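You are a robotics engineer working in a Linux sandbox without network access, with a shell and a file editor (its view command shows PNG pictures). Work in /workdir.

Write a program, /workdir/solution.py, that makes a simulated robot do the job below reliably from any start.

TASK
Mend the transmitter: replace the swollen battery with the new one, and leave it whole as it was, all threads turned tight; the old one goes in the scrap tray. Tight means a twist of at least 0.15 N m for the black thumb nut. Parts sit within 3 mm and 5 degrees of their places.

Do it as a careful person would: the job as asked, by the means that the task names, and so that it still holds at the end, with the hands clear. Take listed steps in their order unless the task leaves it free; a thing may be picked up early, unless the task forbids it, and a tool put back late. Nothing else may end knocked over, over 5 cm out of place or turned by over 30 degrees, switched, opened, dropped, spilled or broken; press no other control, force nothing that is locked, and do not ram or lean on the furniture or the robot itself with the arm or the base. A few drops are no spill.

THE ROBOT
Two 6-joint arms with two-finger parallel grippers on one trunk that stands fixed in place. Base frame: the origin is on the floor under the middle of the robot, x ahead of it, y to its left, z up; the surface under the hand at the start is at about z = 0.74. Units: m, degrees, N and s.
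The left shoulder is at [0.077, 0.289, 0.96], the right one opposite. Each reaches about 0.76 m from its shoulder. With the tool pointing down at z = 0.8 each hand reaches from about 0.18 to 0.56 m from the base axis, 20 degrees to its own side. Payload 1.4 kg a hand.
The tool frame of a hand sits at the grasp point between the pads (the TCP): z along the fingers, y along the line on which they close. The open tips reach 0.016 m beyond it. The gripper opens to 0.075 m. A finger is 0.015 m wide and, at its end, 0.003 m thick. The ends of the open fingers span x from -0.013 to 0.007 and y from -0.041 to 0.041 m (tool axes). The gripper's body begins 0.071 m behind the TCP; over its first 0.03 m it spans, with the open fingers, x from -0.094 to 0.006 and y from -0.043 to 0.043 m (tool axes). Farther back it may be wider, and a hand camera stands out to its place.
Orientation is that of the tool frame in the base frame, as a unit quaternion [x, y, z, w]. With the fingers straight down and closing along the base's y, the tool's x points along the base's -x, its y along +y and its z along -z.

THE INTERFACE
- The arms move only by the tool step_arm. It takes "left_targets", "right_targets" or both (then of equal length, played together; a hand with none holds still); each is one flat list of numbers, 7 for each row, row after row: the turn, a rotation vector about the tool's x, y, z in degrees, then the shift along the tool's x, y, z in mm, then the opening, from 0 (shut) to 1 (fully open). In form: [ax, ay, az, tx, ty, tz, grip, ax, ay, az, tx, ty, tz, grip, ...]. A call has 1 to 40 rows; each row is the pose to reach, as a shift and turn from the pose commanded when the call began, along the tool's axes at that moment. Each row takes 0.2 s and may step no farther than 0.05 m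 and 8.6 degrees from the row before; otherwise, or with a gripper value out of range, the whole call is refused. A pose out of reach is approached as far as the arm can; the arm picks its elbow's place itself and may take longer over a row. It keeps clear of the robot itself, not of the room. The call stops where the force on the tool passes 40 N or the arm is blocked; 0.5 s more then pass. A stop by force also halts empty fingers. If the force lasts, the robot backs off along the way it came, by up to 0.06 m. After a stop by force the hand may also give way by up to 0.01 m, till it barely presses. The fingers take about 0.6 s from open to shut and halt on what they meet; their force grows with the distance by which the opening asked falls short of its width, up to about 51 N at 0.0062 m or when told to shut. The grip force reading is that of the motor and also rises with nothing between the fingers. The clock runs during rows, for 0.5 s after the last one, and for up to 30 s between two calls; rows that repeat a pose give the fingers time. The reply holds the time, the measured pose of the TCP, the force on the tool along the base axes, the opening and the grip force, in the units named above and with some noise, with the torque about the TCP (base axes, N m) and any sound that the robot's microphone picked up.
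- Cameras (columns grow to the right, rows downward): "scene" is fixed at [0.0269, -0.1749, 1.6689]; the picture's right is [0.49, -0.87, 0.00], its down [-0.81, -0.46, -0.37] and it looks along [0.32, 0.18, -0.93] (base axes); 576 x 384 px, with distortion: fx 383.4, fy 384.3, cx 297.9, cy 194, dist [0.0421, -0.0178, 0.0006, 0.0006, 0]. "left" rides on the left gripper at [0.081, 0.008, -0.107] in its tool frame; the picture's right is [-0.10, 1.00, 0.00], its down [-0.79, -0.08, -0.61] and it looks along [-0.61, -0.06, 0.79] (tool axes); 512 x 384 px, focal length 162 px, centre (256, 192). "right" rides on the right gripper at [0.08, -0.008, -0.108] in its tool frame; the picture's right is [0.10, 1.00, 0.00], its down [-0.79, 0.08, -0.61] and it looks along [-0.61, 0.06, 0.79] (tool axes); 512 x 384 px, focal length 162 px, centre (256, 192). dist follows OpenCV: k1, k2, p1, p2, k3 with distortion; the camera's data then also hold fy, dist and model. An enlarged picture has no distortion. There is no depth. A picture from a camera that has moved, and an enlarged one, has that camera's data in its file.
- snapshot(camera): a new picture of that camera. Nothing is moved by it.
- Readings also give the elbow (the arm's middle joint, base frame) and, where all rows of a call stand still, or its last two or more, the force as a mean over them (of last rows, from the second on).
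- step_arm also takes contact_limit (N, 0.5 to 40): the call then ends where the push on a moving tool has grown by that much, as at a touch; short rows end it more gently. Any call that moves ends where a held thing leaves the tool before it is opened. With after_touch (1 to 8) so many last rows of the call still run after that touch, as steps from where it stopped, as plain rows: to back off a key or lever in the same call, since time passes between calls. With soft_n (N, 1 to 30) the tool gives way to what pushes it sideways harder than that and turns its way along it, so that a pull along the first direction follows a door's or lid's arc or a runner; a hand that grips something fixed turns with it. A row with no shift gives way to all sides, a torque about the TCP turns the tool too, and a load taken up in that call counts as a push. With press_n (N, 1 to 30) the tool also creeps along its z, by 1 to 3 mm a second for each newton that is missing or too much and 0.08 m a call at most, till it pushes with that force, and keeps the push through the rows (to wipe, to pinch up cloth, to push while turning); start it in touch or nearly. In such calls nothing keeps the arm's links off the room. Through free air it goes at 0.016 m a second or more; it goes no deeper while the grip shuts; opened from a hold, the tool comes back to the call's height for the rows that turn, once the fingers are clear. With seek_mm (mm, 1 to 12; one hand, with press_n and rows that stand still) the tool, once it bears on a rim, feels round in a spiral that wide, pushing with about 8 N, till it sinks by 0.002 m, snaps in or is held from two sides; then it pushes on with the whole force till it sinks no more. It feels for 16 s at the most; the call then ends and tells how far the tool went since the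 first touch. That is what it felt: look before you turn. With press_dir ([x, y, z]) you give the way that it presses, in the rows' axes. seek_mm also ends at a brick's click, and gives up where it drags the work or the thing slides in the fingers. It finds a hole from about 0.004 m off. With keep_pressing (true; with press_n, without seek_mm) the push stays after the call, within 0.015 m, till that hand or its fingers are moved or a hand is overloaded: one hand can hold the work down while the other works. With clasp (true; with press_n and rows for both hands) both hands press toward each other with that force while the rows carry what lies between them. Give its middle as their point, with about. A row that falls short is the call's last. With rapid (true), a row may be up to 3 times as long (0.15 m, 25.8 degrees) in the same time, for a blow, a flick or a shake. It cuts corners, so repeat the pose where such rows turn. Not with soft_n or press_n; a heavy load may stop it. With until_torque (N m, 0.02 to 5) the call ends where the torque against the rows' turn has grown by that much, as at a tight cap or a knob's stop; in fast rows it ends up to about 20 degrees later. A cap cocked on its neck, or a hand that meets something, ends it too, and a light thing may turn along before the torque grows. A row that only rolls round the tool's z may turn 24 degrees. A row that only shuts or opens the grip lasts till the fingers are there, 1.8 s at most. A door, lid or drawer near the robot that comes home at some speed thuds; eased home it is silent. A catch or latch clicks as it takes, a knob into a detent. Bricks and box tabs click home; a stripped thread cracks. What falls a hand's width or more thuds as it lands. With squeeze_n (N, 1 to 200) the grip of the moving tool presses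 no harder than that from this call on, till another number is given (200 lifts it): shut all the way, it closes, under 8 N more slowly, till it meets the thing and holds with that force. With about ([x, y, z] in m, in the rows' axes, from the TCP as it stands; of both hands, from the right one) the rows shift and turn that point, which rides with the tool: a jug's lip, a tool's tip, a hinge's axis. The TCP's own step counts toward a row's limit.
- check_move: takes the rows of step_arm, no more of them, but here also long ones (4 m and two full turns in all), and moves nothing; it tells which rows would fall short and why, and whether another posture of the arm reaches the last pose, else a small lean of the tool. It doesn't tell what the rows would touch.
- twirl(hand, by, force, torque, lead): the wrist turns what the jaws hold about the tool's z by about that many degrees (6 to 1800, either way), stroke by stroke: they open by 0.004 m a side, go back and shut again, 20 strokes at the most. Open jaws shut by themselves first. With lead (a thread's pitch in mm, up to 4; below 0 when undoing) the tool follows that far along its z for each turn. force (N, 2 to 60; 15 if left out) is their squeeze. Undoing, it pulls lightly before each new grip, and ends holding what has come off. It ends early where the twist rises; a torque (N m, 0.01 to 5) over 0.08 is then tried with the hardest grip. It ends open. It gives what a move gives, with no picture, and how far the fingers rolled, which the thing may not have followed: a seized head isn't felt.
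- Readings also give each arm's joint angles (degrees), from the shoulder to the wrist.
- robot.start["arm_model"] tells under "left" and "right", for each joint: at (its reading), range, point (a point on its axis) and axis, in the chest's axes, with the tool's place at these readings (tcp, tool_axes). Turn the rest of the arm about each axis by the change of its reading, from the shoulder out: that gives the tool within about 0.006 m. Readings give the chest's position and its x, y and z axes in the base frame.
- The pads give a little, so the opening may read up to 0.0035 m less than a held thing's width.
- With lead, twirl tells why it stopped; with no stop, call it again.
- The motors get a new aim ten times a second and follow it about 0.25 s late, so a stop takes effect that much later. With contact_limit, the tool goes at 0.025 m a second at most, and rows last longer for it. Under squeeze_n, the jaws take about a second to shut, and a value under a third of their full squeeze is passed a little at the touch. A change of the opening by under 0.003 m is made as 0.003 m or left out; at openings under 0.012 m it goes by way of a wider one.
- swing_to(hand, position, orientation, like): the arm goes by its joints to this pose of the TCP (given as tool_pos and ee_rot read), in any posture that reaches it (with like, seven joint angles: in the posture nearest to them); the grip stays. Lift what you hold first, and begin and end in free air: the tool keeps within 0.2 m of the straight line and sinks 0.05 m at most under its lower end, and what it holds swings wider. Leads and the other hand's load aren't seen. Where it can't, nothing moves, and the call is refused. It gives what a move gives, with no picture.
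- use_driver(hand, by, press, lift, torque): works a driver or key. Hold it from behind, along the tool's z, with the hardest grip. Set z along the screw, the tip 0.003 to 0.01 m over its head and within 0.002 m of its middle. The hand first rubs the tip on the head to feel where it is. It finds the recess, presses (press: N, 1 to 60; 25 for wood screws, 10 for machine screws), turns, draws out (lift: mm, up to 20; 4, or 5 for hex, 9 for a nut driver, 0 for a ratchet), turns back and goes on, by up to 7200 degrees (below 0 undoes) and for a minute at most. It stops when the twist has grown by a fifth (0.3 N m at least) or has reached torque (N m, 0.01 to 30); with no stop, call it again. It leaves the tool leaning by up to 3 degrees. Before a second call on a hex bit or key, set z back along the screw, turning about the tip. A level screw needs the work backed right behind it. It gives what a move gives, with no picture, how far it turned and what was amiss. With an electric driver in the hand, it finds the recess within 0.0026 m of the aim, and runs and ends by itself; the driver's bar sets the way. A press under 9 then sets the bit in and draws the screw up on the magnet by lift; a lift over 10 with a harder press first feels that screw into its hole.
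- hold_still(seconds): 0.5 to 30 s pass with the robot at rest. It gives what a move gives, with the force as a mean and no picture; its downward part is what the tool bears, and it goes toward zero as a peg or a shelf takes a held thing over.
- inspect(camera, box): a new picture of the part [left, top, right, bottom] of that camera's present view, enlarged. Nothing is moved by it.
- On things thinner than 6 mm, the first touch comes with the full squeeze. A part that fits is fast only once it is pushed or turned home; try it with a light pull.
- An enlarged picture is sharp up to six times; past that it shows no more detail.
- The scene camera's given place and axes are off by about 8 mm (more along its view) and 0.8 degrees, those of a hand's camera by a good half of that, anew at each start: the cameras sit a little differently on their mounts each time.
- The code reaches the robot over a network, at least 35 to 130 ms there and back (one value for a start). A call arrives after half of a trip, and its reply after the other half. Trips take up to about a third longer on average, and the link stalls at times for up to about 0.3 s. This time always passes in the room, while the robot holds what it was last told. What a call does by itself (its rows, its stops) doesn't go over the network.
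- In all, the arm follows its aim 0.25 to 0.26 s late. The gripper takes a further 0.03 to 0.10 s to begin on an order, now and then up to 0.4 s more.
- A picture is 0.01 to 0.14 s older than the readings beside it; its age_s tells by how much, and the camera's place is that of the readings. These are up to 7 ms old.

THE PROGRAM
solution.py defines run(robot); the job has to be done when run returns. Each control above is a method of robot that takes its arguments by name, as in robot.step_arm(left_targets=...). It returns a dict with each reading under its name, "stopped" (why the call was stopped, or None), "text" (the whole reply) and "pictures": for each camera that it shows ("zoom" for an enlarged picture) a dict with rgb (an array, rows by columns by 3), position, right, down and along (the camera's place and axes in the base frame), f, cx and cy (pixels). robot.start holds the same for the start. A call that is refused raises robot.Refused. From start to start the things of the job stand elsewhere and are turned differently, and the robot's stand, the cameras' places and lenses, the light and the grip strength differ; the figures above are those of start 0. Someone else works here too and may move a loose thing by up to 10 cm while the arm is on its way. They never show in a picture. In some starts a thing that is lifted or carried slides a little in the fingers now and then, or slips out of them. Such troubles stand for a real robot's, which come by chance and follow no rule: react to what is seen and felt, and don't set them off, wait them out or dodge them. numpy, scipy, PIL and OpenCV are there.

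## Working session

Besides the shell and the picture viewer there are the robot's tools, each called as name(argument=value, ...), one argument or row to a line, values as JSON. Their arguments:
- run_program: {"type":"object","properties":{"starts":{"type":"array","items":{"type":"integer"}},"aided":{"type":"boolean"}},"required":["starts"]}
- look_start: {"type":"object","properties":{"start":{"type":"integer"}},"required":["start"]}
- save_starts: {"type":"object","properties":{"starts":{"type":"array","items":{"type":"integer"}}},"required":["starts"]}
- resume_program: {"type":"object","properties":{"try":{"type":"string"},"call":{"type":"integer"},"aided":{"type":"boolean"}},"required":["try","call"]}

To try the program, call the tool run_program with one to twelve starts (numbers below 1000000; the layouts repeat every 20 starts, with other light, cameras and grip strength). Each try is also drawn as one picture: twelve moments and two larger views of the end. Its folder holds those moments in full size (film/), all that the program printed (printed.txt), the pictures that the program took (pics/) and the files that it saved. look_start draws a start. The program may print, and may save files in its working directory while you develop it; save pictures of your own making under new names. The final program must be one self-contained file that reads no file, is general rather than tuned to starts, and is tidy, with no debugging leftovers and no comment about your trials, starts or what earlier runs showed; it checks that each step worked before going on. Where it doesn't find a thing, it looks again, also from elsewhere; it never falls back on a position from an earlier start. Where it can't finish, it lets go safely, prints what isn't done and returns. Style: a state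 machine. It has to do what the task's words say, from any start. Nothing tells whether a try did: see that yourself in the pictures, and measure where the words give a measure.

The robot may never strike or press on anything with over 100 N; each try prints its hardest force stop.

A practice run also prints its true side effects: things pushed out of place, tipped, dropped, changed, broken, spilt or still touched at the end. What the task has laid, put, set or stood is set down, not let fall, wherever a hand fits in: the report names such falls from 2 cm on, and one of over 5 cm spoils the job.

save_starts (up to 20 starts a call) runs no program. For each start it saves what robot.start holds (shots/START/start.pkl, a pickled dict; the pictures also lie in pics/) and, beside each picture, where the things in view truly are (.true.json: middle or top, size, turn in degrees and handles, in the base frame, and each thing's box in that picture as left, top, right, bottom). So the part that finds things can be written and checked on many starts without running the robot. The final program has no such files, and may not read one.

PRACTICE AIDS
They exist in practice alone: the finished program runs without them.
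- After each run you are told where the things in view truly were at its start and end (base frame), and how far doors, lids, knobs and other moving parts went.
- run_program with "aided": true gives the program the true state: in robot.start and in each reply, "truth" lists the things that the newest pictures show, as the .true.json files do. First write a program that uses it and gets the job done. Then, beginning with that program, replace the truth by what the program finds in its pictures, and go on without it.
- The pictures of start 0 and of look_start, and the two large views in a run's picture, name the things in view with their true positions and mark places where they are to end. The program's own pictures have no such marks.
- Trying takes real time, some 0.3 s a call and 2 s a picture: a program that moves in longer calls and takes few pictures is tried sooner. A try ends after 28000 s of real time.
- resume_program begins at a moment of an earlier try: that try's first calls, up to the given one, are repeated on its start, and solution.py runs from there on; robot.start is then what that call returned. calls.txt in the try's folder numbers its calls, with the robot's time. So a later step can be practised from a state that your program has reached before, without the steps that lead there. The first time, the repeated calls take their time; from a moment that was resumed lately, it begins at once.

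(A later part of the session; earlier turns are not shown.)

```bash
cd /workdir && cat src/job.py
```

```text
from things import *


# ---------------------------------------------------------------- the job

CRUISE = TABLE + 105
POSTS = (55, 15, -25)                    # bearings from which an arm looks over the table
STROKE = np.linspace(-114, 114, 13)      # the hand's turn on a nut, anticlockwise
SURE = 0.6                               # the share of a thing's edges that must fit
TIGHT = 0.27                             # N m; the twist given to a nut, with a margin


def back(distance):
    return pose(None, (0, 0, -distance))


def down(force):
    return 0, 0, -force, 0, 0, 0


class Scene:
    """What is known of the things, and how it is brought up to date."""

    def __init__(self, robot):
        self.top = Top()
        self.arms = [Arm(robot, side, self.top) for side in ('left', 'right')]
        self.body, self.tray = Transmitter(), Tray()
        self.active, self.worker, self.failed = self.arms[1], None, []

    def others(self, *apart):
        """What stands on the table."""
        return [thing for thing in (self.body, self.tray, *self.body.parts)
                if thing.place == 'loose' and thing.pose is not None and thing not in apart]

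    def use(self, arm):
        """Only one arm is out over the table at a time."""
        if self.active not in (arm, None):
            self.active.travel(self.active.post(25, 230, 220), CRUISE + 30)
        self.active = arm

    def measure(self, arm, thing, guess, doubt, span=0, yaws=(0,), view=None):
        """The pose of a thing near the guess, in the camera's frame, and how well it fits. Its twin does not count."""
        view = view or arm.picture(apply(guess, thing.corners(span)), 6)
        shape, covers = thing.shape, arm.covers(thing)
        if isinstance(thing, Round) and thing.place == 'loose' and span < 40 and not self.inside(guess):
            covers.append((self.body.solids, inv(arm.eye) @ self.body.pose))
        guess = inv(arm.eye) @ guess
        seen, quality = locate(view, shape, guess, covers, doubt, span, yaws)
        trace_fit(arm, thing.name, view, shape, guess, seen, covers, quality)
        mistaken = thing is not arm.load and (self.twin_at(thing, arm.eye @ seen) or not thing.is_itself(view, seen))
        return seen, 0 if mistaken else quality

    def twin_at(self, thing, T):
        return any(type(other) is type(thing) and other is not thing and gap(other.pose, T) < 15 for other in self.body.parts)

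    def accept(self, arm, thing, seen):
        """Note where a thing was seen. If it lies flat on the table, it also shows how the camera leans."""
        T = arm.eye @ seen
        if thing is self.body or (seen[2, 3] < thing.sight and abs(T[2, 3] - TABLE) < 12 and tilt_of(T) < 7 and not self.inside(T)):
            arm.level(seen, TABLE)
            T = flat(*(arm.eye @ seen)[:3, 3], yaw_of(arm.eye @ seen))
        elif thing is self.tray:
            T = flat(*T[:2, 3], TABLE, yaw_of(T))
        thing.pose = T
        for part in self.body.parts:
            if thing is self.body and part.place == 'seat':
                part.pose = T @ part.seat

    def inside(self, T):
        """The transmitter or the tray, if T lies over one of them."""
        if self.body.pose is not None and self.body.plate.distance(self.body.pose, T[:3, 3]) == 0:
            return self.body
        if self.tray.pose is not None and self.tray.distance(self.tray.pose, T[:3, 3]) == 0:
            return self.tray

    def look(self, arm, thing, span=0):
        """Measure a thing near where it was, and once more over a wider span if it fits poorly."""
        best = None, SURE
        for span in (span, span + 25):
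            if best[1] < 0.75:
                yaws = (0, -6, 6) if span > 12 and len(thing.yaws) > 1 else (0,)
                best = max(best, self.measure(arm, thing, thing.pose, thing.doubt, span, yaws), key=lambda found: found[1])
        if best[0] is not None:
            self.accept(arm, thing, best[0])
        return best[0] is not None

    def see(self, arm, thing, span=0):
        if not self.look(arm, thing, span):
            raise Trouble(f'the {thing.name} is not where it was')

    def track(self, arm):
        """Follow the transmitter through a small move. False if the load hides too much of it."""
        body, covers = self.body, arm.covers()
        view, guess = arm.picture(apply(body.pose, body.corners()), 6), inv(arm.eye) @ body.pose
        seen, quality = fit(view, body.shape.seen_from(inv(guess)[:3, 3]), guess, covers, (ANY, ANY, 1, 0.1, 0.1, ANY), (9, 7, 5, 3, 3))
        trace_fit(arm, 'track', view, body.shape, guess, seen, covers, quality)
        if quality > 0.36:
            self.accept(arm, body, seen)
        return quality > 0.36

    def see_load(self, arm, doubt=None):
        """Measure how the load sits in the fingers, where it may have slid. False if it is not made out."""
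        part = arm.load
        for doubt, span in ((doubt or part.doubt_in_hand, 0), ((ANY, ANY, 8, 10, 10, part.doubt[5]), 12)):
            seen, quality = self.measure(arm, part, arm.tool @ arm.held, doubt, span)
            if quality > 0.52:
                arm.held = arm.mount @ seen
                return True
        return False

    def overlook(self, thing, arm=None):
        """Look at a thing from above, with that arm or the nearer one."""
        arm = arm or min(self.arms, key=lambda arm: np.linalg.norm(arm.base[:2] - thing.pose[:2, 3]))
        self.use(arm)
        above = flat(*thing.pose[:3, 3], arm.bearing(thing.pose)) @ grasp(25, 0, 115, 0)
        arm.travel(arm.drawn_in(above[None])[0], CRUISE)
        if thing is not self.body or not self.look(arm, thing, 40):
            self.search(arm, thing)

    def make_out(self, arm, thing, place, span):
        """Fit a thing, however it may lie, to an enlarged picture of a place."""
        eye, height = arm.eye, thing.patch[1]
        view = arm.picture(place + at_height(disc(0, 0, span + 0.45 * max(thing.size)), -height, 10), 4)
        low, high = (flat(*(place + (eye[:3, 3] - place) * rise / (eye[2, 3] - place[2]) - (0, 0, height))) for rise in (0, 28))
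        guesses, steepest = [low], 12
        if isinstance(thing, Part) and thing.pose is not None and span < 100:
            guesses, steepest = [low, high] + [high @ pose(turn(slant)) for slant in thing.slants], 45
        best = SURE, None, thing.lie
        for lie, guess in itertools.product(thing.lies, guesses):
            if best[0] > 0.88:
                break
            thing.lay(lie)
            for yaws in np.array_split(thing.yaws, 2 if lie % 180 else 1):    # on its side it looks much the same both ways
                seen, quality = self.measure(arm, thing, guess, (ANY, ANY, 15, *thing.doubt[3:]), span, yaws, view)
                quality -= 0.06 * (lie > 0)
                if quality > best[0] and tilt_of(eye @ seen) < steepest and abs((eye @ seen - guess)[2, 3]) < 55:
                    best = quality, seen, lie
        thing.lay(best[2])
        if best[1] is not None:
            self.accept(arm, thing, best[1])
        return best[1] is not None

    def spot(self, arm, view, thing, within=700):
        """Look closely at each patch in a wide view that could be the thing."""
        eye, (area, height), places = arm.eye, thing.patch, []
        for ray, size in view.blobs(thing.colour):
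            way = eye[:3, :3] @ ray
            depth = (TABLE + height - eye[2, 3]) / min(way[2], -1e-3)
            place = eye[:3, 3] + depth * way
            if (depth * np.linalg.norm(way) < within and 0.3 < size * depth ** 2 / abs(way[2]) / area < 3
                    and self.top.bears(place) and not self.twin_at(thing, pose(None, place))):
                places.append(place)
        places.sort(key=lambda place: np.linalg.norm(place - (eye if thing.pose is None else thing.pose)[:3, 3]))
        return any(self.make_out(arm, thing, place, thing.patch_span) for place in places[:4])

    def seek(self, arm, thing):
        """Look for a thing by its colour, then by its outline round where it was."""
        view = arm.picture()
        if self.spot(arm, view, thing):
            return True
        if thing.pose is None:
            return False
        place = np.append(thing.pose[:2, 3], TABLE + thing.patch[1])
        return view.shows(apply(inv(arm.eye), place[None]))[0] and any(self.make_out(arm, thing, place, span) for span in (45, 110))

    def search(self, arm, thing):
        """Look for a thing from here, then from all the posts of both arms."""
        if self.seek(arm, thing):
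            return
        for seeker in sorted(self.arms, key=lambda other: other is not arm):
            self.use(seeker)
            for bearing in sorted(POSTS, key=lambda bearing: 0 if thing.pose is None else gap(seeker.post(bearing), thing.pose)):
                seeker.travel(seeker.post(bearing), CRUISE + 30)
                if self.seek(seeker, thing):
                    return
        raise Trouble(f'the {thing.name} is nowhere to be seen')

    def survey(self):
        """Look over the table with both hands, find the things and draw the map."""
        views, nearest = [], {thing: 800 for thing in (self.body, self.tray, self.body.new)}
        for arm in self.arms:
            self.use(arm)
            arm.calibrate()
            levelled = False
            for bearing in POSTS:
                arm.travel(arm.post(bearing), CRUISE + 30)
                if arm.mount_quality < 0.85:
                    arm.calibrate()
                view = arm.picture()
                views.append((arm, arm.read, view))
                for thing, distance in nearest.items():
                    first = thing is self.body and not levelled
                    if self.spot(arm, view, thing, 800 if first else 0.85 * distance):
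                        nearest[thing], levelled = np.linalg.norm((thing.pose - arm.eye)[:3, 3]), levelled or first
        for thing in nearest:
            if thing.pose is None:
                self.search(self.active, thing)
        for arm, read, view in views:
            eye = arm.true(read) @ arm.mount
            self.top.note(view, eye, arm.covers(), self.body)
        trace_survey(self, views)


class Planner(Scene):
    """Chooses arms, grasps and places by what they cost."""

    def strain(self, arm, tools, *apart):
        """The cost of working at each tool pose: infinite where the joints or the hand lack room."""
        spare = np.minimum(arm.spare(tools), arm.spare(tools @ back(30)))
        points, before = (apply(tools @ back(distance), hand_points(50)) for distance in (0, 43))
        off_mount = np.minimum(*(np.maximum(P[..., 0] - MOUNT[0], P[..., 2] - MOUNT[1]) for P in (points, before)))
        off_tall = self.top.room(points)
        clear = (spare > 4) & (off_tall > 0) & (points[..., 4:, 2] > TABLE + 10).all(-1)
        clear &= (self.top.bears(points) | (np.abs(points[..., 1]) < 560)).all(-1)
        clear &= (off_mount[..., :-4].min(-1) > 5) & (off_mount[..., -2:].min(-1) > 0)
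        cost = 100 / spare.clip(4, 25) + (45 - off_mount.min(-1)).clip(0) / 5 + 80 * (off_tall < 15)
        for thing in self.others(*apart):
            room = np.maximum(thing.distance(thing.pose, points) - 6, points[..., 2] - TABLE - thing.size[2] - 4).min(-1)
            cost = cost + np.where(room > 0, 0, np.inf if thing is self.body else 60 - 5 * room)
        return np.where(clear, cost, np.inf)

    def crowding(self, thing, poses):
        """The cost of laying a thing at each pose: infinite where it has no room."""
        points = apply(poses, thing.dots())
        room = np.minimum(Top.at(self.top.to_edge, points) - 20, Top.at(self.top.to_tall, points) - 10)
        taken = [(other, other.pose) for other in self.others(thing)]
        taken += [(part, part.spot) for part in self.body.parts if part is not thing and part.spot is not None]
        for other, T in taken:
            room = np.minimum(room, other.distance(T, points))
        room = room.min(-1)
        return np.where(room > 14, (28 - room).clip(0), np.inf)

    def spots(self, arm, part):
        """The free poses of a part on the table near an arm, and their costs."""
        cells = Top.CELLS[::2, ::2].reshape(-1, 3)
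        radius = np.linalg.norm(cells[:, :2] - arm.base[:2], axis=1)
        x, y, _ = cells[(radius > 240) & (radius < 540)].T
        poses = flat(x[:, None], y[:, None], TABLE, np.arange(0, 360, 30)).reshape(-1, 4, 4)
        costs = self.crowding(part, poses)
        return poses[costs < np.inf], costs[costs < np.inf]

    def goals(self, arm, part, to):
        """The poses at which a part may end, and their costs."""
        if to == 'table':
            poses, costs = self.spots(arm, part)
            other, = (other for other in self.arms if other is not arm)
            shared = (540 - np.linalg.norm(poses[:, :2, 3] - other.base[:2], axis=1)).clip(0)
            hemmed = (110 - self.top.room(apply(poses, part.dots()))).clip(0)
            return poses @ part.righting, costs + gap(poses, self.body.pose) / 25 + shared / 12 + hemmed / 15
        if to == 'tray':
            return flat(*self.tray.pose[:2, 3], TABLE + self.tray.floor, np.arange(0, 360, 15)), np.zeros(24)
        turns = np.arange(0, 360, 30) if isinstance(part, Round) else np.zeros(1)
        return self.body.pose @ part.seat @ flat(0, 0, 0, turns), 0 * turns

    def puts(self, arm, part, to, goals, grip):
        """The cost of putting the part at each goal with this grasp."""
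        poses, costs = goals
        host = {'seat': self.body, 'tray': self.tray}.get(to)
        return costs + self.strain(arm, poses @ grip, part, host) * (2 if to == 'seat' else 1)

    def picks(self, arm, part, grasps):
        """The grasps that the arm can take on the part, the cheapest first. One that has failed costs more."""
        grips, costs = map(np.array, zip(*grasps))
        tools = part.pose @ grips
        costs = costs + self.strain(arm, tools, part, self.body, self.inside(part.pose))
        if part.place == 'loose' and part is not self.body:
            room = self.body.clearance(apply(raised(tools, 14), hand_points(part.opening)))
            costs += np.where(room > -3, 6 * (9 - room).clip(0), np.inf)
        for failed in self.failed:
            costs += 15 * (np.abs(tools - failed) < (0.3, 0.3, 0.3, 25)).all((1, 2))
        return [(costs[k], grips[k]) for k in costs.argsort() if costs[k] < np.inf]

    def choose(self, part, to):
        """The arm, grasp, destination and goals for an errand, or for its first leg if it needs two."""
        arms = self.arms if isinstance(part, Battery) else [self.worker]
        ends = {arm: self.goals(arm, part, to) for arm in arms}
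        grasps = part.grasps + part.far_grasps * (part.place == 'loose')
        options = [(np.inf,)]
        for arm in arms:
            for cost, grip in self.picks(arm, part, part.grasps if to == 'seat' else grasps)[:3 if to == 'table' else None]:
                options.append((cost + self.puts(arm, part, to, ends[arm], grip).min(initial=np.inf), arm, grip, to, ends[arm]))
< truncated lines 282-540 >
...m.held)[2, 3] < 4:
                arm.touch_down(40)
                arm.load, arm.heard, part.place, part.fast = None, '', 'seat', True
                raise Trouble(f'the {part.name} sticks in the housing')
        return self.carry

    def pry(self):
        """Lever a part out of its push fit: the fingertips bear on the transmitter, so that it stays down."""
        arm, part = self.arm, self.part
        self.reach(arm, part, self.grip @ pose(None, (5, 0, 0)), part.size[2], part.ground)
        start, held = arm.tool, inv(arm.tool) @ part.pose
        for tilt, force in ((3, 4), (7, 7), (12, 10), (18, 13)):
            if 'pop' not in arm.heard:
                arm.move(start @ pose(None, (-5, 0, 0)) @ pose(turn([0, -tilt, 0])) @ pose(None, (5, 0, 0)), push=down(force))
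        if 'pop' not in arm.heard:
            self.failed.append(start)
            raise Trouble(f'the {part.name} does not come out')
        arm.move(raised(arm.tool, 5))
        self.take(flat(*(arm.tool @ held)[:3, 3], yaw_of(part.pose)))
        return self.lift

    def stroke(self, way):
        """The joints for one turn of the hand on the nut, corrected by a look at both ends and the middle."""
        arm, nut, routes = self.arm, self.part, []
        yaws = arm.bearing(nut.pose) + way * STROKE

        def poses(yaws):
            return flat(*nut.pose[:3, 3], yaws) @ grasp(0, 0, 5, 0)

        for k in (12, 6, 0):
            arm.go(arm.route(poses(np.linspace(arm.spin(), yaws[k], 8))), learn=0.3, rapid=True)
            self.see(arm, self.body, 6)
            routes.append(arm.route(poses(yaws)))
        weights = [np.interp(np.arange(13), (0, 6, 12), row) for row in np.eye(3)[::-1]]
        return list(np.einsum('rk,rkj->kj', weights, routes))

    def grip_nut(self, way):
        """Take the nut at the start of a stroke. The stroke is measured anew when the nut has strayed from it."""
        arm, nut = self.arm, self.part
        if self.route is not None:
            arm.go(self.route[::-1][np.abs(np.array(self.route)[::-1, 5] - arm.q[5]).argmin():], rapid=True)
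            self.see(arm, self.body, 6)
            trace('stray', gap(arm.true(arm.forward(self.route[0])), nut.pose), gap(arm.tool, nut.pose))
        if self.route is None or gap(arm.true(arm.forward(self.route[0])), nut.pose) > 2.5:
            self.route = self.stroke(way)
        if gap(arm.tool, nut.pose) > 2.5:
            arm.settle(arm.true(arm.forward(self.route[0])), 2)
        arm.shut(nut)

    def unscrew(self):
        """One stroke. From the turn on where the thread may end, a light lift tells whether the nut is free."""
        arm, nut = self.arm, self.part
        self.grip_nut(1)
        start = arm.spin()
        whole = arm.send(arm.aims_for(self.route[1:]), rapid=True)
        nut.turned += arm.spin() - start
        if whole and nut.turned > nut.full_turn:
            self.see(arm, self.body, 6)
            low = arm.tool[2, 3]
            arm.move(raised(arm.tool, 6), 3)
            self.see(arm, self.body, 6)
            rise = arm.tool[2, 3] - low
            trace('rise', rise)
            if rise > 3:
                nut.turned = nut.full_turn
                self.take(raised(nut.pose, nut.sunk + rise))
                return self.lift
            arm.go(self.route[-1:])
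        arm.open(nut.opening)
        if nut.turned > 2 * nut.full_turn:
            raise Trouble('the nut does not come off')
        return self.unscrew

    # Delivering it.

    def carry(self):
        arm, part = self.arm, self.part
        self.use(arm)
        poses, costs = self.targets
        if self.to == 'table' and part.spot is not None and self.puts(arm, part, 'table', (part.spot, 0), inv(arm.held)) < np.inf:
            poses, costs = part.spot[None], np.zeros(1)
        rolls = np.abs(arm.joints_for(poses @ inv(arm.held))[:, 5] - arm.q[5])
        costs = self.puts(arm, part, self.to, (poses, costs), inv(arm.held)) + rolls / 40
        if costs.min(initial=np.inf) == np.inf:
            raise Trouble(f'the {part.name} cannot be brought to the {self.to} in this grasp')
        self.goal = poses[costs.argmin()].copy()
        above = self.goal @ pose(None, part.lead_in) if self.to == 'seat' else raised(self.goal, 35)
        arm.travel(arm.drawn_in((above @ inv(arm.held))[None])[0], CRUISE)
        self.see_load(arm)
        host = {'seat': self.body, 'tray': self.tray}.get(self.to)
        if host:
            before = host.pose
            if not self.look(arm, host, 30):
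                self.search(arm, host)
            if gap(before, host.pose) > 25 or self.active is not arm or gap(arm.tool @ arm.held, above) > 100:
                self.targets = self.goals(arm, part, self.to)
                return self.carry
        return self.insert if self.to == 'seat' else self.set_down

    def set_down(self):
        arm, part = self.arm, self.part
        if self.to == 'tray':
            self.goal[:2, 3] = self.tray.pose[:2, 3]
        arm.move(raised(self.goal, 7) @ inv(arm.held), 10)
        if not arm.touch_down(30):
            raise Trouble(f'the {part.name} meets no ground')
        trace('ground', (arm.tool @ arm.held)[2, 3] - self.goal[2, 3])
        if (arm.tool @ arm.held)[2, 3] > self.goal[2, 3] + (15 if self.to == 'tray' else 10):
            self.top.block(apply(self.goal, part.dots()))
            part.spot = None
            raise Trouble(f'something lies under the {part.name}')
        return self.release

    def offset(self, T):
        """The part's pose T in the frame of its seat; a round part may be turned any way."""
        T = inv(self.body.pose @ self.part.seat) @ T
        return T @ flat(0, 0, 0, -yaw_of(T)) if isinstance(self.part, Round) else T

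    def above_seat(self, height):
        """The tool's pose that holds the load at that height over its seat."""
        arm, seat = self.arm, self.body.pose @ self.part.seat
        yaw = yaw_of(inv(seat) @ arm.tool @ arm.held) if isinstance(self.part, Round) else 0
        return seat @ flat(0, 0, height, yaw) @ inv(arm.held)

    def heights(self):
        """How high the load's keys are over the level at which they engage."""
        return apply(self.offset(self.arm.tool @ self.arm.held), self.part.keys)[:, 2] - self.part.entry

    def misses(self, q):
        """Where the load's keys would pass that level in a dip from the joints q, counted from their marks."""
        arm, part = self.arm, self.part
        high, low = (apply(self.offset(arm.true(arm.forward(q + (0, dip, 0, 0, 0, 0))) @ arm.held), part.keys) for dip in (0, 0.5))
        return (high + (low - high) * (high[:, 2:] - part.entry) / (high - low)[:, 2:] - part.keys)[:, :2]

    def align(self, bias):
        """Bring the load just over its seat. The last millimetres are the wrist's, a joint at a time where that will do."""
        arm, part = self.arm, self.part
        for _ in range(14):
            if not self.track(arm):
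                self.see(arm, self.body, 10)
            miss, heights = self.misses(arm.q) - bias, self.heights()
            trace('align', self.offset(arm.tool @ arm.held), 'miss', miss.ravel(), 'h', heights)
            if np.abs(miss).max() > 4 or tilt_of(self.offset(arm.tool @ arm.held)) > 1.6 or not 0.4 < heights.min() / part.hover < 1.8:
                arm.move(self.above_seat(part.entry + part.hover), 6, learn=0.3)
                arm.creep(np.zeros(6))
            elif np.linalg.norm(miss, axis=1).max() < part.play:
                return
            else:
                steps = np.diag([0.1, 0.1, 0.4]) @ np.eye(6)[3:]
                effects = np.array([(self.misses(arm.q + step) - bias - miss).ravel() for step in steps])
                shares = np.linalg.lstsq(effects.T, -miss.ravel(), rcond=None)[0]
                gains = np.abs(shares) * np.abs(effects).max(1)
                arm.creep(0.7 * (shares * (gains >= min(0.6 * part.play, gains.max()))) @ steps)
        if np.abs(self.misses(arm.q)).max() > 6:
            raise Trouble(f'the {part.name} cannot be brought over its seat')

    def insert(self):
        """Dip the load at its seat till it goes in; each new attempt aims a little differently."""
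        arm, part = self.arm, self.part
        arm.move(self.above_seat(part.entry + 10), 10, learn=0.3)
        for attempt in range(10):
            if not self.see_load(arm):
                raise Trouble(f'the {part.name} is not made out in the fingers')
            self.align(turn([0, 0, 137.5 * attempt])[:2, 0] * 0.45 * np.sqrt(max(0, attempt - 1)))
            trace_look(self)
            arm.dip(self.heights().max() + 3.5)
            self.see_load(arm)
            self.track(arm)
            trace('dipped', self.offset(arm.tool @ arm.held), self.heights())
            trace_look(self)
            if self.heights().max() < -1 and np.abs(self.misses(arm.q)).max() < 5:
                arm.move(self.above_seat(max(part.entry - 6, part.sunk + 1)), 3)
                for _ in range(3):
                    arm.touch_down(part.entry + 3)
                    self.track(arm)
                    trace('sunk', self.offset(arm.tool @ arm.held))
                    trace_look(self)
                    if self.offset(arm.tool @ arm.held)[2, 3] < part.sunk + part.slack:
                        return self.press if part.snaps else self.release
            sight, error = (arm.tool @ arm.held - arm.eye)[:3, 3], self.heights()[0] - 0.5
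            if isinstance(part, Round) and 1 < abs(error) < 6:    # it stands on its pin, which shows how far it is from the camera
                arm.held = inv(arm.tool) @ pose(None, -sight * error / sight[2]) @ arm.tool @ arm.held
            arm.move(raised(arm.tool, part.hover - self.heights().min()), 4)
            arm.creep(np.zeros(6))
        raise Trouble(f'the {part.name} does not go in')

    def regrip(self):
        """Take hold anew of a part that lies in its seat but has not snapped."""
        self.reach(self.arm, self.part, raised(self.grip, 3), self.part.size[2])
        self.take(self.part.pose)
        return self.press

    def press(self):
        """Push a part home, harder each time, till its snap is heard."""
        arm, part = self.arm, self.part
        for force in part.forces:
            if 'snap' not in arm.heard:
                arm.press(force)
                trace_look(self)
        part.presses += 1
        part.fast = 'snap' in arm.heard or part.presses > 3
        self.failed += [arm.tool] * (not part.fast)
        return self.release

    def release(self):
        arm, part = self.arm, self.part
        part.pose, arm.load, part.spot = arm.tool @ arm.held, None, None
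        arm.open(part.opening)
        part.place = 'seat' if part.fast else 'loose'
        arm.move(arm.tool @ back(part.size[2] + 12), 10)
        if part.lie:
            return self.find
        if not part.fast:
            self.review(part)
        return self.plan

    def seating(self, part, expected):
        """How high over its seat the camera finds a part; infinite if it is not in line with it."""
        arm, seat = self.arm, self.body.pose @ part.seat
        seen, quality = self.measure(arm, part, raised(seat, expected), (2, 2, 2, 1, 1, part.doubt[5]), 3)
        if quality < SURE:
            return np.inf
        off, eye = inv(seat) @ arm.eye @ seen, (inv(seat) @ arm.eye)[:3, 3]
        place, ray = off[:3, 3], off[:3, 3] - eye
        if part.size[0] < 30:    # the distance of a small thing is unsure, its direction is not
            place, off = place - ray * (place[:2] @ ray[:2]) / (ray[:2] @ ray[:2]), off @ flat(0, 0, 0, -yaw_of(off))
        trace('seating', part.name, place, turn_of(off))
        trace_truth(part.name[-5:])
        return place[2] if np.linalg.norm(place[:2]) < 3 and np.linalg.norm(turn_of(off)) < 4 else np.inf

    def review(self, part):
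        """Look where a part has come to lie, and name its place."""
        arm, body = self.arm, self.body
        if self.inside(part.pose) is body:
            relative = inv(body.pose) @ part.pose
            if part is not body.plate:
                self.see(arm, body)
            part.pose = body.pose @ relative
            if abs(self.seating(part, part.sunk) - part.sunk) < part.slack:
                part.place, part.pose = 'seat', body.pose @ part.seat
                part.fast = not part.snaps and not isinstance(part, Nut)
                if part is body.board and body.pad.fast and self.seating(body.pad, 0) > body.pad.slack:
                    body.pad.place, body.pad.fast = 'loose', False
                return
        self.see(arm, part, 6)
        if self.inside(part.pose) is self.tray:
            part.place = 'tray'

    def screw(self):
        """One quick stroke, as long as the thread has that much left."""
        arm, nut = self.arm, self.part
        if nut.turned < np.ptp(STROKE) + 100:
            return self.tighten
        self.grip_nut(-1)
        start = arm.spin()
        whole = arm.send(arm.aims_for(self.route[1:], down(2)), rapid=True, until_torque=0.18)
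        nut.turned += arm.spin() - start
        trace('screwed', nut.turned, arm.twist())
        bears = not whole or arm.twist() > 0.18
        arm.open(nut.opening)
        return self.tighten if bears else self.screw

    def tighten(self):
        """One slow stroke, in shorter steps once the nut bears, till the wrist feels it tight."""
        arm, nut = self.arm, self.part
        self.grip_nut(-1)
        start, route, k, twists = arm.spin(), np.array(self.route).T, 0, [0, 0]
        while k < len(STROKE) - 1 and np.mean(twists[-2:]) < TIGHT:
            k += 1 if twists[-1] < 0.1 else 0.3
            if not arm.send(arm.aims_for([np.array([np.interp(k, range(len(STROKE)), joint) for joint in route])], down(3))):
                break
            twists.append(arm.twist())
        nut.turned += arm.spin() - start
        trace('twists', nut.turned, [float(t) for t in twists], arm.width)
        arm.open(nut.opening)
        if np.mean(twists[-2:]) >= TIGHT:
            return self.check_nut
        if nut.turned < -nut.full_turn:
            nut.turned = nut.full_turn
            raise Trouble('the nut does not get tight')
        return self.screw

    def check_nut(self):
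        """A tight nut must be down on the plate, and the plate down on the housing."""
        arm, nut = self.arm, self.part
        arm.move(arm.tool @ back(20), 10)
        self.see(arm, self.body, 6)
        if self.seating(nut, 0) > 3:
            raise Trouble('the nut is not down on the plate')
        nut.fast = True
        if nut.turned > 700:
            self.body.new.fast = False
            raise Trouble('the plate stands too high, so the transmitter is opened again')
        nut.turned = 0
        return self.plan


def run(robot):
    job = Job(robot)
    job.run(job.prepare)
```

```bash
cd /workdir && sed -n 280,545p src/job.py
```

```text
            for cost, grip in self.picks(arm, part, part.grasps if to == 'seat' else grasps)[:3 if to == 'table' else None]:
                options.append((cost + self.puts(arm, part, to, ends[arm], grip).min(initial=np.inf), arm, grip, to, ends[arm]))
        if min(option[0] for option in options) > (30 if to != 'table' else 1000):
            lasts = [(arm, grip, cost + self.puts(arm, part, to, ends[arm], grip).min(initial=np.inf))
                     for arm in arms for grip, cost in part.grasps]
            for arm in self.arms:
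                picks = self.picks(arm, part, grasps)[:3]
                if picks:
                    poses, costs = self.spots(arm, part)
                    seconds = [cost + self.strain(second, poses @ grip, part) for second, grip, cost in lasts if cost < np.inf]
                    goals = poses, costs + np.min(seconds + [costs + np.inf], 0) + gap(poses, part.pose) / 100
                    options += [(10 + cost + self.puts(arm, part, 'table', goals, grip).min(initial=np.inf), arm, grip, 'table', goals)
                                for cost, grip in picks]
        cost, *plan = min(options, key=lambda option: option[0])
        if cost == np.inf:
            raise Trouble(f'no way is seen to bring the {part.name} to the {to}')
        trace('plan', part.name, to, cost, plan[0].side, plan[1], plan[2])
        return plan

    def labour(self, arm, poses):
        """The worst strain of the work on the transmitter at each pose."""
        worst = []
        for part in (self.body.plate, self.body.board, self.body.old):
            worst.append(np.min([self.strain(arm, poses @ part.seat @ grip, *self.others()) for grip, _ in part.grasps[:3]], 0))
        for part in self.body.knobs + self.body.nuts:
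            seats = poses @ part.seat
            turns = [flat(*np.moveaxis(seats[..., :3, 3], -1, 0), arm.bearing(seats) + yaw) @ grasp(0, 0, 6, 0) for yaw in (-75, 0, 75)]
            strains = [self.strain(arm, tools, *self.others()) for tools in turns]
            worst.append(np.max(strains, 0) if isinstance(part, Nut) else np.min(strains, 0))
        return np.max(worst, 0)

    def workplace(self):
        """The arm that is to do the work, and where the transmitter has to stand for it."""
        body = self.body
        strains = [(min(self.labour(arm, body.pose), 1000) + 8 * (self.worker not in (arm, None)), arm) for arm in self.arms]
        strain, arm = min(strains, key=lambda option: option[0])
        trace('labour', [self.labour(arm, body.pose).round(1) for arm in self.arms])
        if strain < 11 or not all(nut.fast for nut in body.nuts):
            return arm, body.pose
        x, y, yaw = (axis.ravel() for axis in np.meshgrid(np.arange(-200, 101, 20), np.arange(-200, 201, 20), np.arange(-60, 61, 15)))
        poses, halfway = (flat(body.pose[0, 3] + k * x, body.pose[1, 3] + k * y, TABLE, yaw_of(body.pose) + k * yaw) for k in (1, 0.5))
        costs = self.crowding(body, poses) / 2 + np.hypot(x, y) / 12 + np.abs(yaw) / 8
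        free = (costs < np.inf) & (self.crowding(body, halfway) <= max(14, self.crowding(body, body.pose)))
        poses, costs, options = poses[free], costs[free], [(3 * strain + 20, arm, body.pose)]
        for arm in self.arms:
            for cost, grip in self.picks(arm, body, body.grasps)[:2] * len(poses[:1]):
                total = cost + costs + 3 * self.labour(arm, poses) + self.strain(arm, poses @ grip, body)
                options.append((total.min(), arm, poses[total.argmin()]))
        cost, arm, goal = min(options, key=lambda option: option[0])
        trace('workplace', cost, arm.side, goal)
        return arm, goal

    def reserve(self):
        """Keep places for the big parts before the small ones are laid down."""
        for part in (self.body.plate, self.body.board):
            goals = self.goals(self.worker, part, 'table')
            costs = self.puts(self.worker, part, 'table', goals, part.grasps[0][0])
            if part.place == 'seat' and costs.min(initial=np.inf) < np.inf:
                part.spot = goals[0][costs.argmin()]


class Job(Planner):
    """The state machine: each state is a method that returns the next one."""

    def __init__(self, robot):
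        super().__init__(robot)
        self.home = self.bench = None
        self.arm = self.part = self.to = self.grip = self.targets = self.goal = self.route = None
        self.troubles = self.errands = 0

    def run(self, state):
        while state:
            trace_state(self, state)
            try:
                state = state()
            except Exception as trouble:
                print(f'{state.__name__}: {trouble}')
                trace_error(trouble)
                self.troubles += 1
                state = self.report if state == self.finish else self.recover if self.troubles < 30 else self.finish

    def to_do(self):
        """The parts that are still to be handled, in order, each with the place it is to go to."""
        body, errands = self.body, [(part, 'table') for part in self.body.parts if part.lie]
        layers = body.knobs + body.nuts + [body.plate, body.board]
        if body.old.place != 'tray' or not body.new.fast:
            strays = [part for part in body.parts if part.place == 'loose' and part.pose is not None and part is not body.old]
            errands += [(part, 'table') for part in strays if self.inside(part.pose) is body]
            errands += [(part, 'table') for part in layers if part.place == 'seat']
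            errands += [(body.old, 'tray')] * (body.old.place != 'tray')
        return errands + [(part, 'seat') for part in [body.new, body.board, body.pad, body.plate] + body.nuts + body.knobs if not part.fast]

    # Before and after the work.

    def prepare(self):
        self.survey()
        self.overlook(self.body)
        return self.arrange

    def arrange(self):
        """Choose the arm for the work. If the transmitter has to be moved for it, note where it belongs."""
        self.body.plate.spot = self.body.board.spot = None
        self.worker, self.bench = self.workplace()
        if self.bench is self.body.pose:
            return self.lay_out
        if self.home is None:
            self.home = self.body.pose
        return self.slide

    def slide(self):
        """Take the transmitter by its lug and slide it to the bench, bearing half of its weight."""
        arm, body = self.worker, self.body
        self.use(arm)
        options = [(cost + self.strain(arm, self.bench @ grip, body), grip) for cost, grip in self.picks(arm, body, body.grasps)]
        cost, grip = min(options + [(np.inf, None)], key=lambda option: option[0])
        if cost == np.inf:
            raise Trouble('the lug is out of reach')
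        arm.grip = body.opening
        arm.travel(body.pose @ grip @ back(45), CRUISE)
        self.see(arm, body, 30)
        self.reach(arm, body, grip, 14)
        for _ in range(3):
            goal = self.bench @ inv(body.pose) @ arm.tool
            way = (goal - arm.tool)[:2, 3]
            arm.move(goal, 7, push=(*(3 * way / np.linalg.norm(way)), 3, 0, 0, 0))
            body.pose = arm.tool @ inv(grip)
            self.see(arm, body, 10)
            if gap(body.pose, self.bench) < 10:
                break
        arm.open(body.opening)
        arm.move(arm.tool @ back(45))
        self.see(arm, body, 10)
        return self.lay_out if self.to_do() else self.finish

    def lay_out(self):
        self.bench = self.body.pose
        self.reserve()
        trace_map(self)
        return self.plan

    def finish(self):
        """Lay down whatever is held, and take the hands away."""
        arm = self.active
        if arm.load:
            arm.touch_down(300)
            arm.load.place, arm.load = 'loose', None
        arm.open(min(OPEN, arm.width + 12))
        self.use(None)
        return self.report

    def report(self):
        for part, to in self.to_do():
            print(f'Not done: the {part.name} is still to go to the {to}.')
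        if not self.to_do():
            print('The battery is changed and the transmitter is whole.')

    def recover(self):
        """Get clear of the work, and see how things stand."""
        arm, part, lost = self.active, self.part, self.active.has_lost_load()
        if lost:
            part.place, part.pose, arm.load = 'loose', flat(*(arm.tool @ arm.held)[:2, 3], TABLE), None
        if 'pop' in arm.heard:
            part.fast = False
        if not arm.load:
            arm.open(min(OPEN, max(arm.grip, arm.width + 12, 50 * lost)))
        arm.move(arm.drawn_in(raised(arm.tool, max(0, CRUISE - arm.tool[2, 3]))[None])[0], 10)
        if self.worker is None:
            return self.prepare
        if arm.load:
            poses, costs = self.spots(arm, part)
            self.to, self.targets = 'table', (poses, costs + gap(poses, arm.tool) / 25)
            return self.carry
        if not lost:
            self.overlook(self.body, self.worker)
        return self.find if part is not None and part.place == 'loose' else self.plan

    def find(self):
        """Find the part anew, and see from above how it lies."""
        self.search(self.active, self.part)
        self.overlook(self.part)
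        return self.plan

    # Fetching a part.

    def plan(self):
        self.errands += 1
        for arm in self.arms:
            arm.heard = ''
        if self.errands > 80 or (not self.to_do() and self.home is None):
            return self.finish
        if not self.to_do():
            self.bench = self.home
            moved = gap(self.body.pose, self.home) > 30 or abs(yaw_of(inv(self.home) @ self.body.pose)) > 15
            return self.slide if moved else self.finish
        if gap(self.body.pose, self.bench) > 45:
            return self.arrange
        self.part, to = self.to_do()[0]
        self.arm, self.grip, self.to, self.targets = self.choose(self.part, to)
        self.route = None
        return self.approach

    def approach(self):
        arm, part, before = self.arm, self.part, self.part.pose
        self.use(arm)
        arm.grip = part.opening
        self.failed.append(part.pose @ self.grip)
        arm.travel(arm.drawn_in((part.pose @ self.grip @ back(part.size[2] + 25))[None])[0], CRUISE)
        thing = self.body if part.place == 'seat' else part
        if not self.look(arm, thing, 30):
            self.search(arm, thing)
            return self.plan
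        self.failed.pop()
        if gap(before, part.pose) > 25 or arm.spare(part.pose @ self.grip) < 4:
            return self.plan
        if part.place == 'seat' and isinstance(part, Nut):
            arm.move(part.pose @ self.grip @ back(5), 10)
            return self.screw if self.to == 'seat' else self.unscrew
        if part.place == 'seat' and part.snaps:
            return self.regrip if self.to == 'seat' else self.pry if part.fast else self.pick
        return self.pick

    def reach(self, arm, thing, grip, above, ground=None):
        """Lower the open fingers round a thing from that far above, to the ground if its height is given, and shut them."""
        self.failed.append(thing.pose @ grip)
        arm.move(thing.pose @ grip @ back(above + 4), 12)
        self.see(arm, self.body if thing.place == 'seat' else thing)
        goal = thing.pose @ grip
        arm.settle(goal @ back(above + 4), 1.5)
        if ground is not None:
            goal = raised(goal, ground + 4 - apply(grip, (0, 0, TIPS))[2])
        arm.move(goal, 6)
        arm.settle(goal, 1.2)
        if ground is not None and not arm.touch_down(12):
            raise Trouble(f'the fingers meet no ground beside the {thing.name}')
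        arm.shut(thing)
        self.failed.pop()

    def take(self, T):
        """Note that the fingers hold the part, which is at T."""
        arm, part = self.arm, self.part
        arm.load, arm.held, part.place, part.fast = part, inv(arm.tool) @ T, 'hand', False

    def pick(self):
        arm, part = self.arm, self.part
        if isinstance(part, Round):
            self.reach(arm, part, self.grip, part.size[2], 0)
            self.take(arm.tool @ inv(self.grip))
            self.see_load(arm, (5, 1, 0.3, 1, 1, 0.1))
        else:
            self.reach(arm, part, self.grip, part.size[2])
            self.take(part.pose)
        return self.lift

    def lift(self):
        arm, part = self.arm, self.part
        host = self.inside(arm.tool @ arm.held)
        arm.move(raised(arm.tool, part.entry + 8), 4)
        self.see_load(arm)
        if host is self.body and part.snaps:
            self.see(arm, self.body, 6)
            if self.offset(arm.tool @ arm.held)[2, 3] < 4:
                arm.touch_down(40)
                arm.load, arm.heard, part.place, part.fast = None, '', 'seat', True
                raise Trouble(f'the {part.name} sticks in the housing')
        return self.carry
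```

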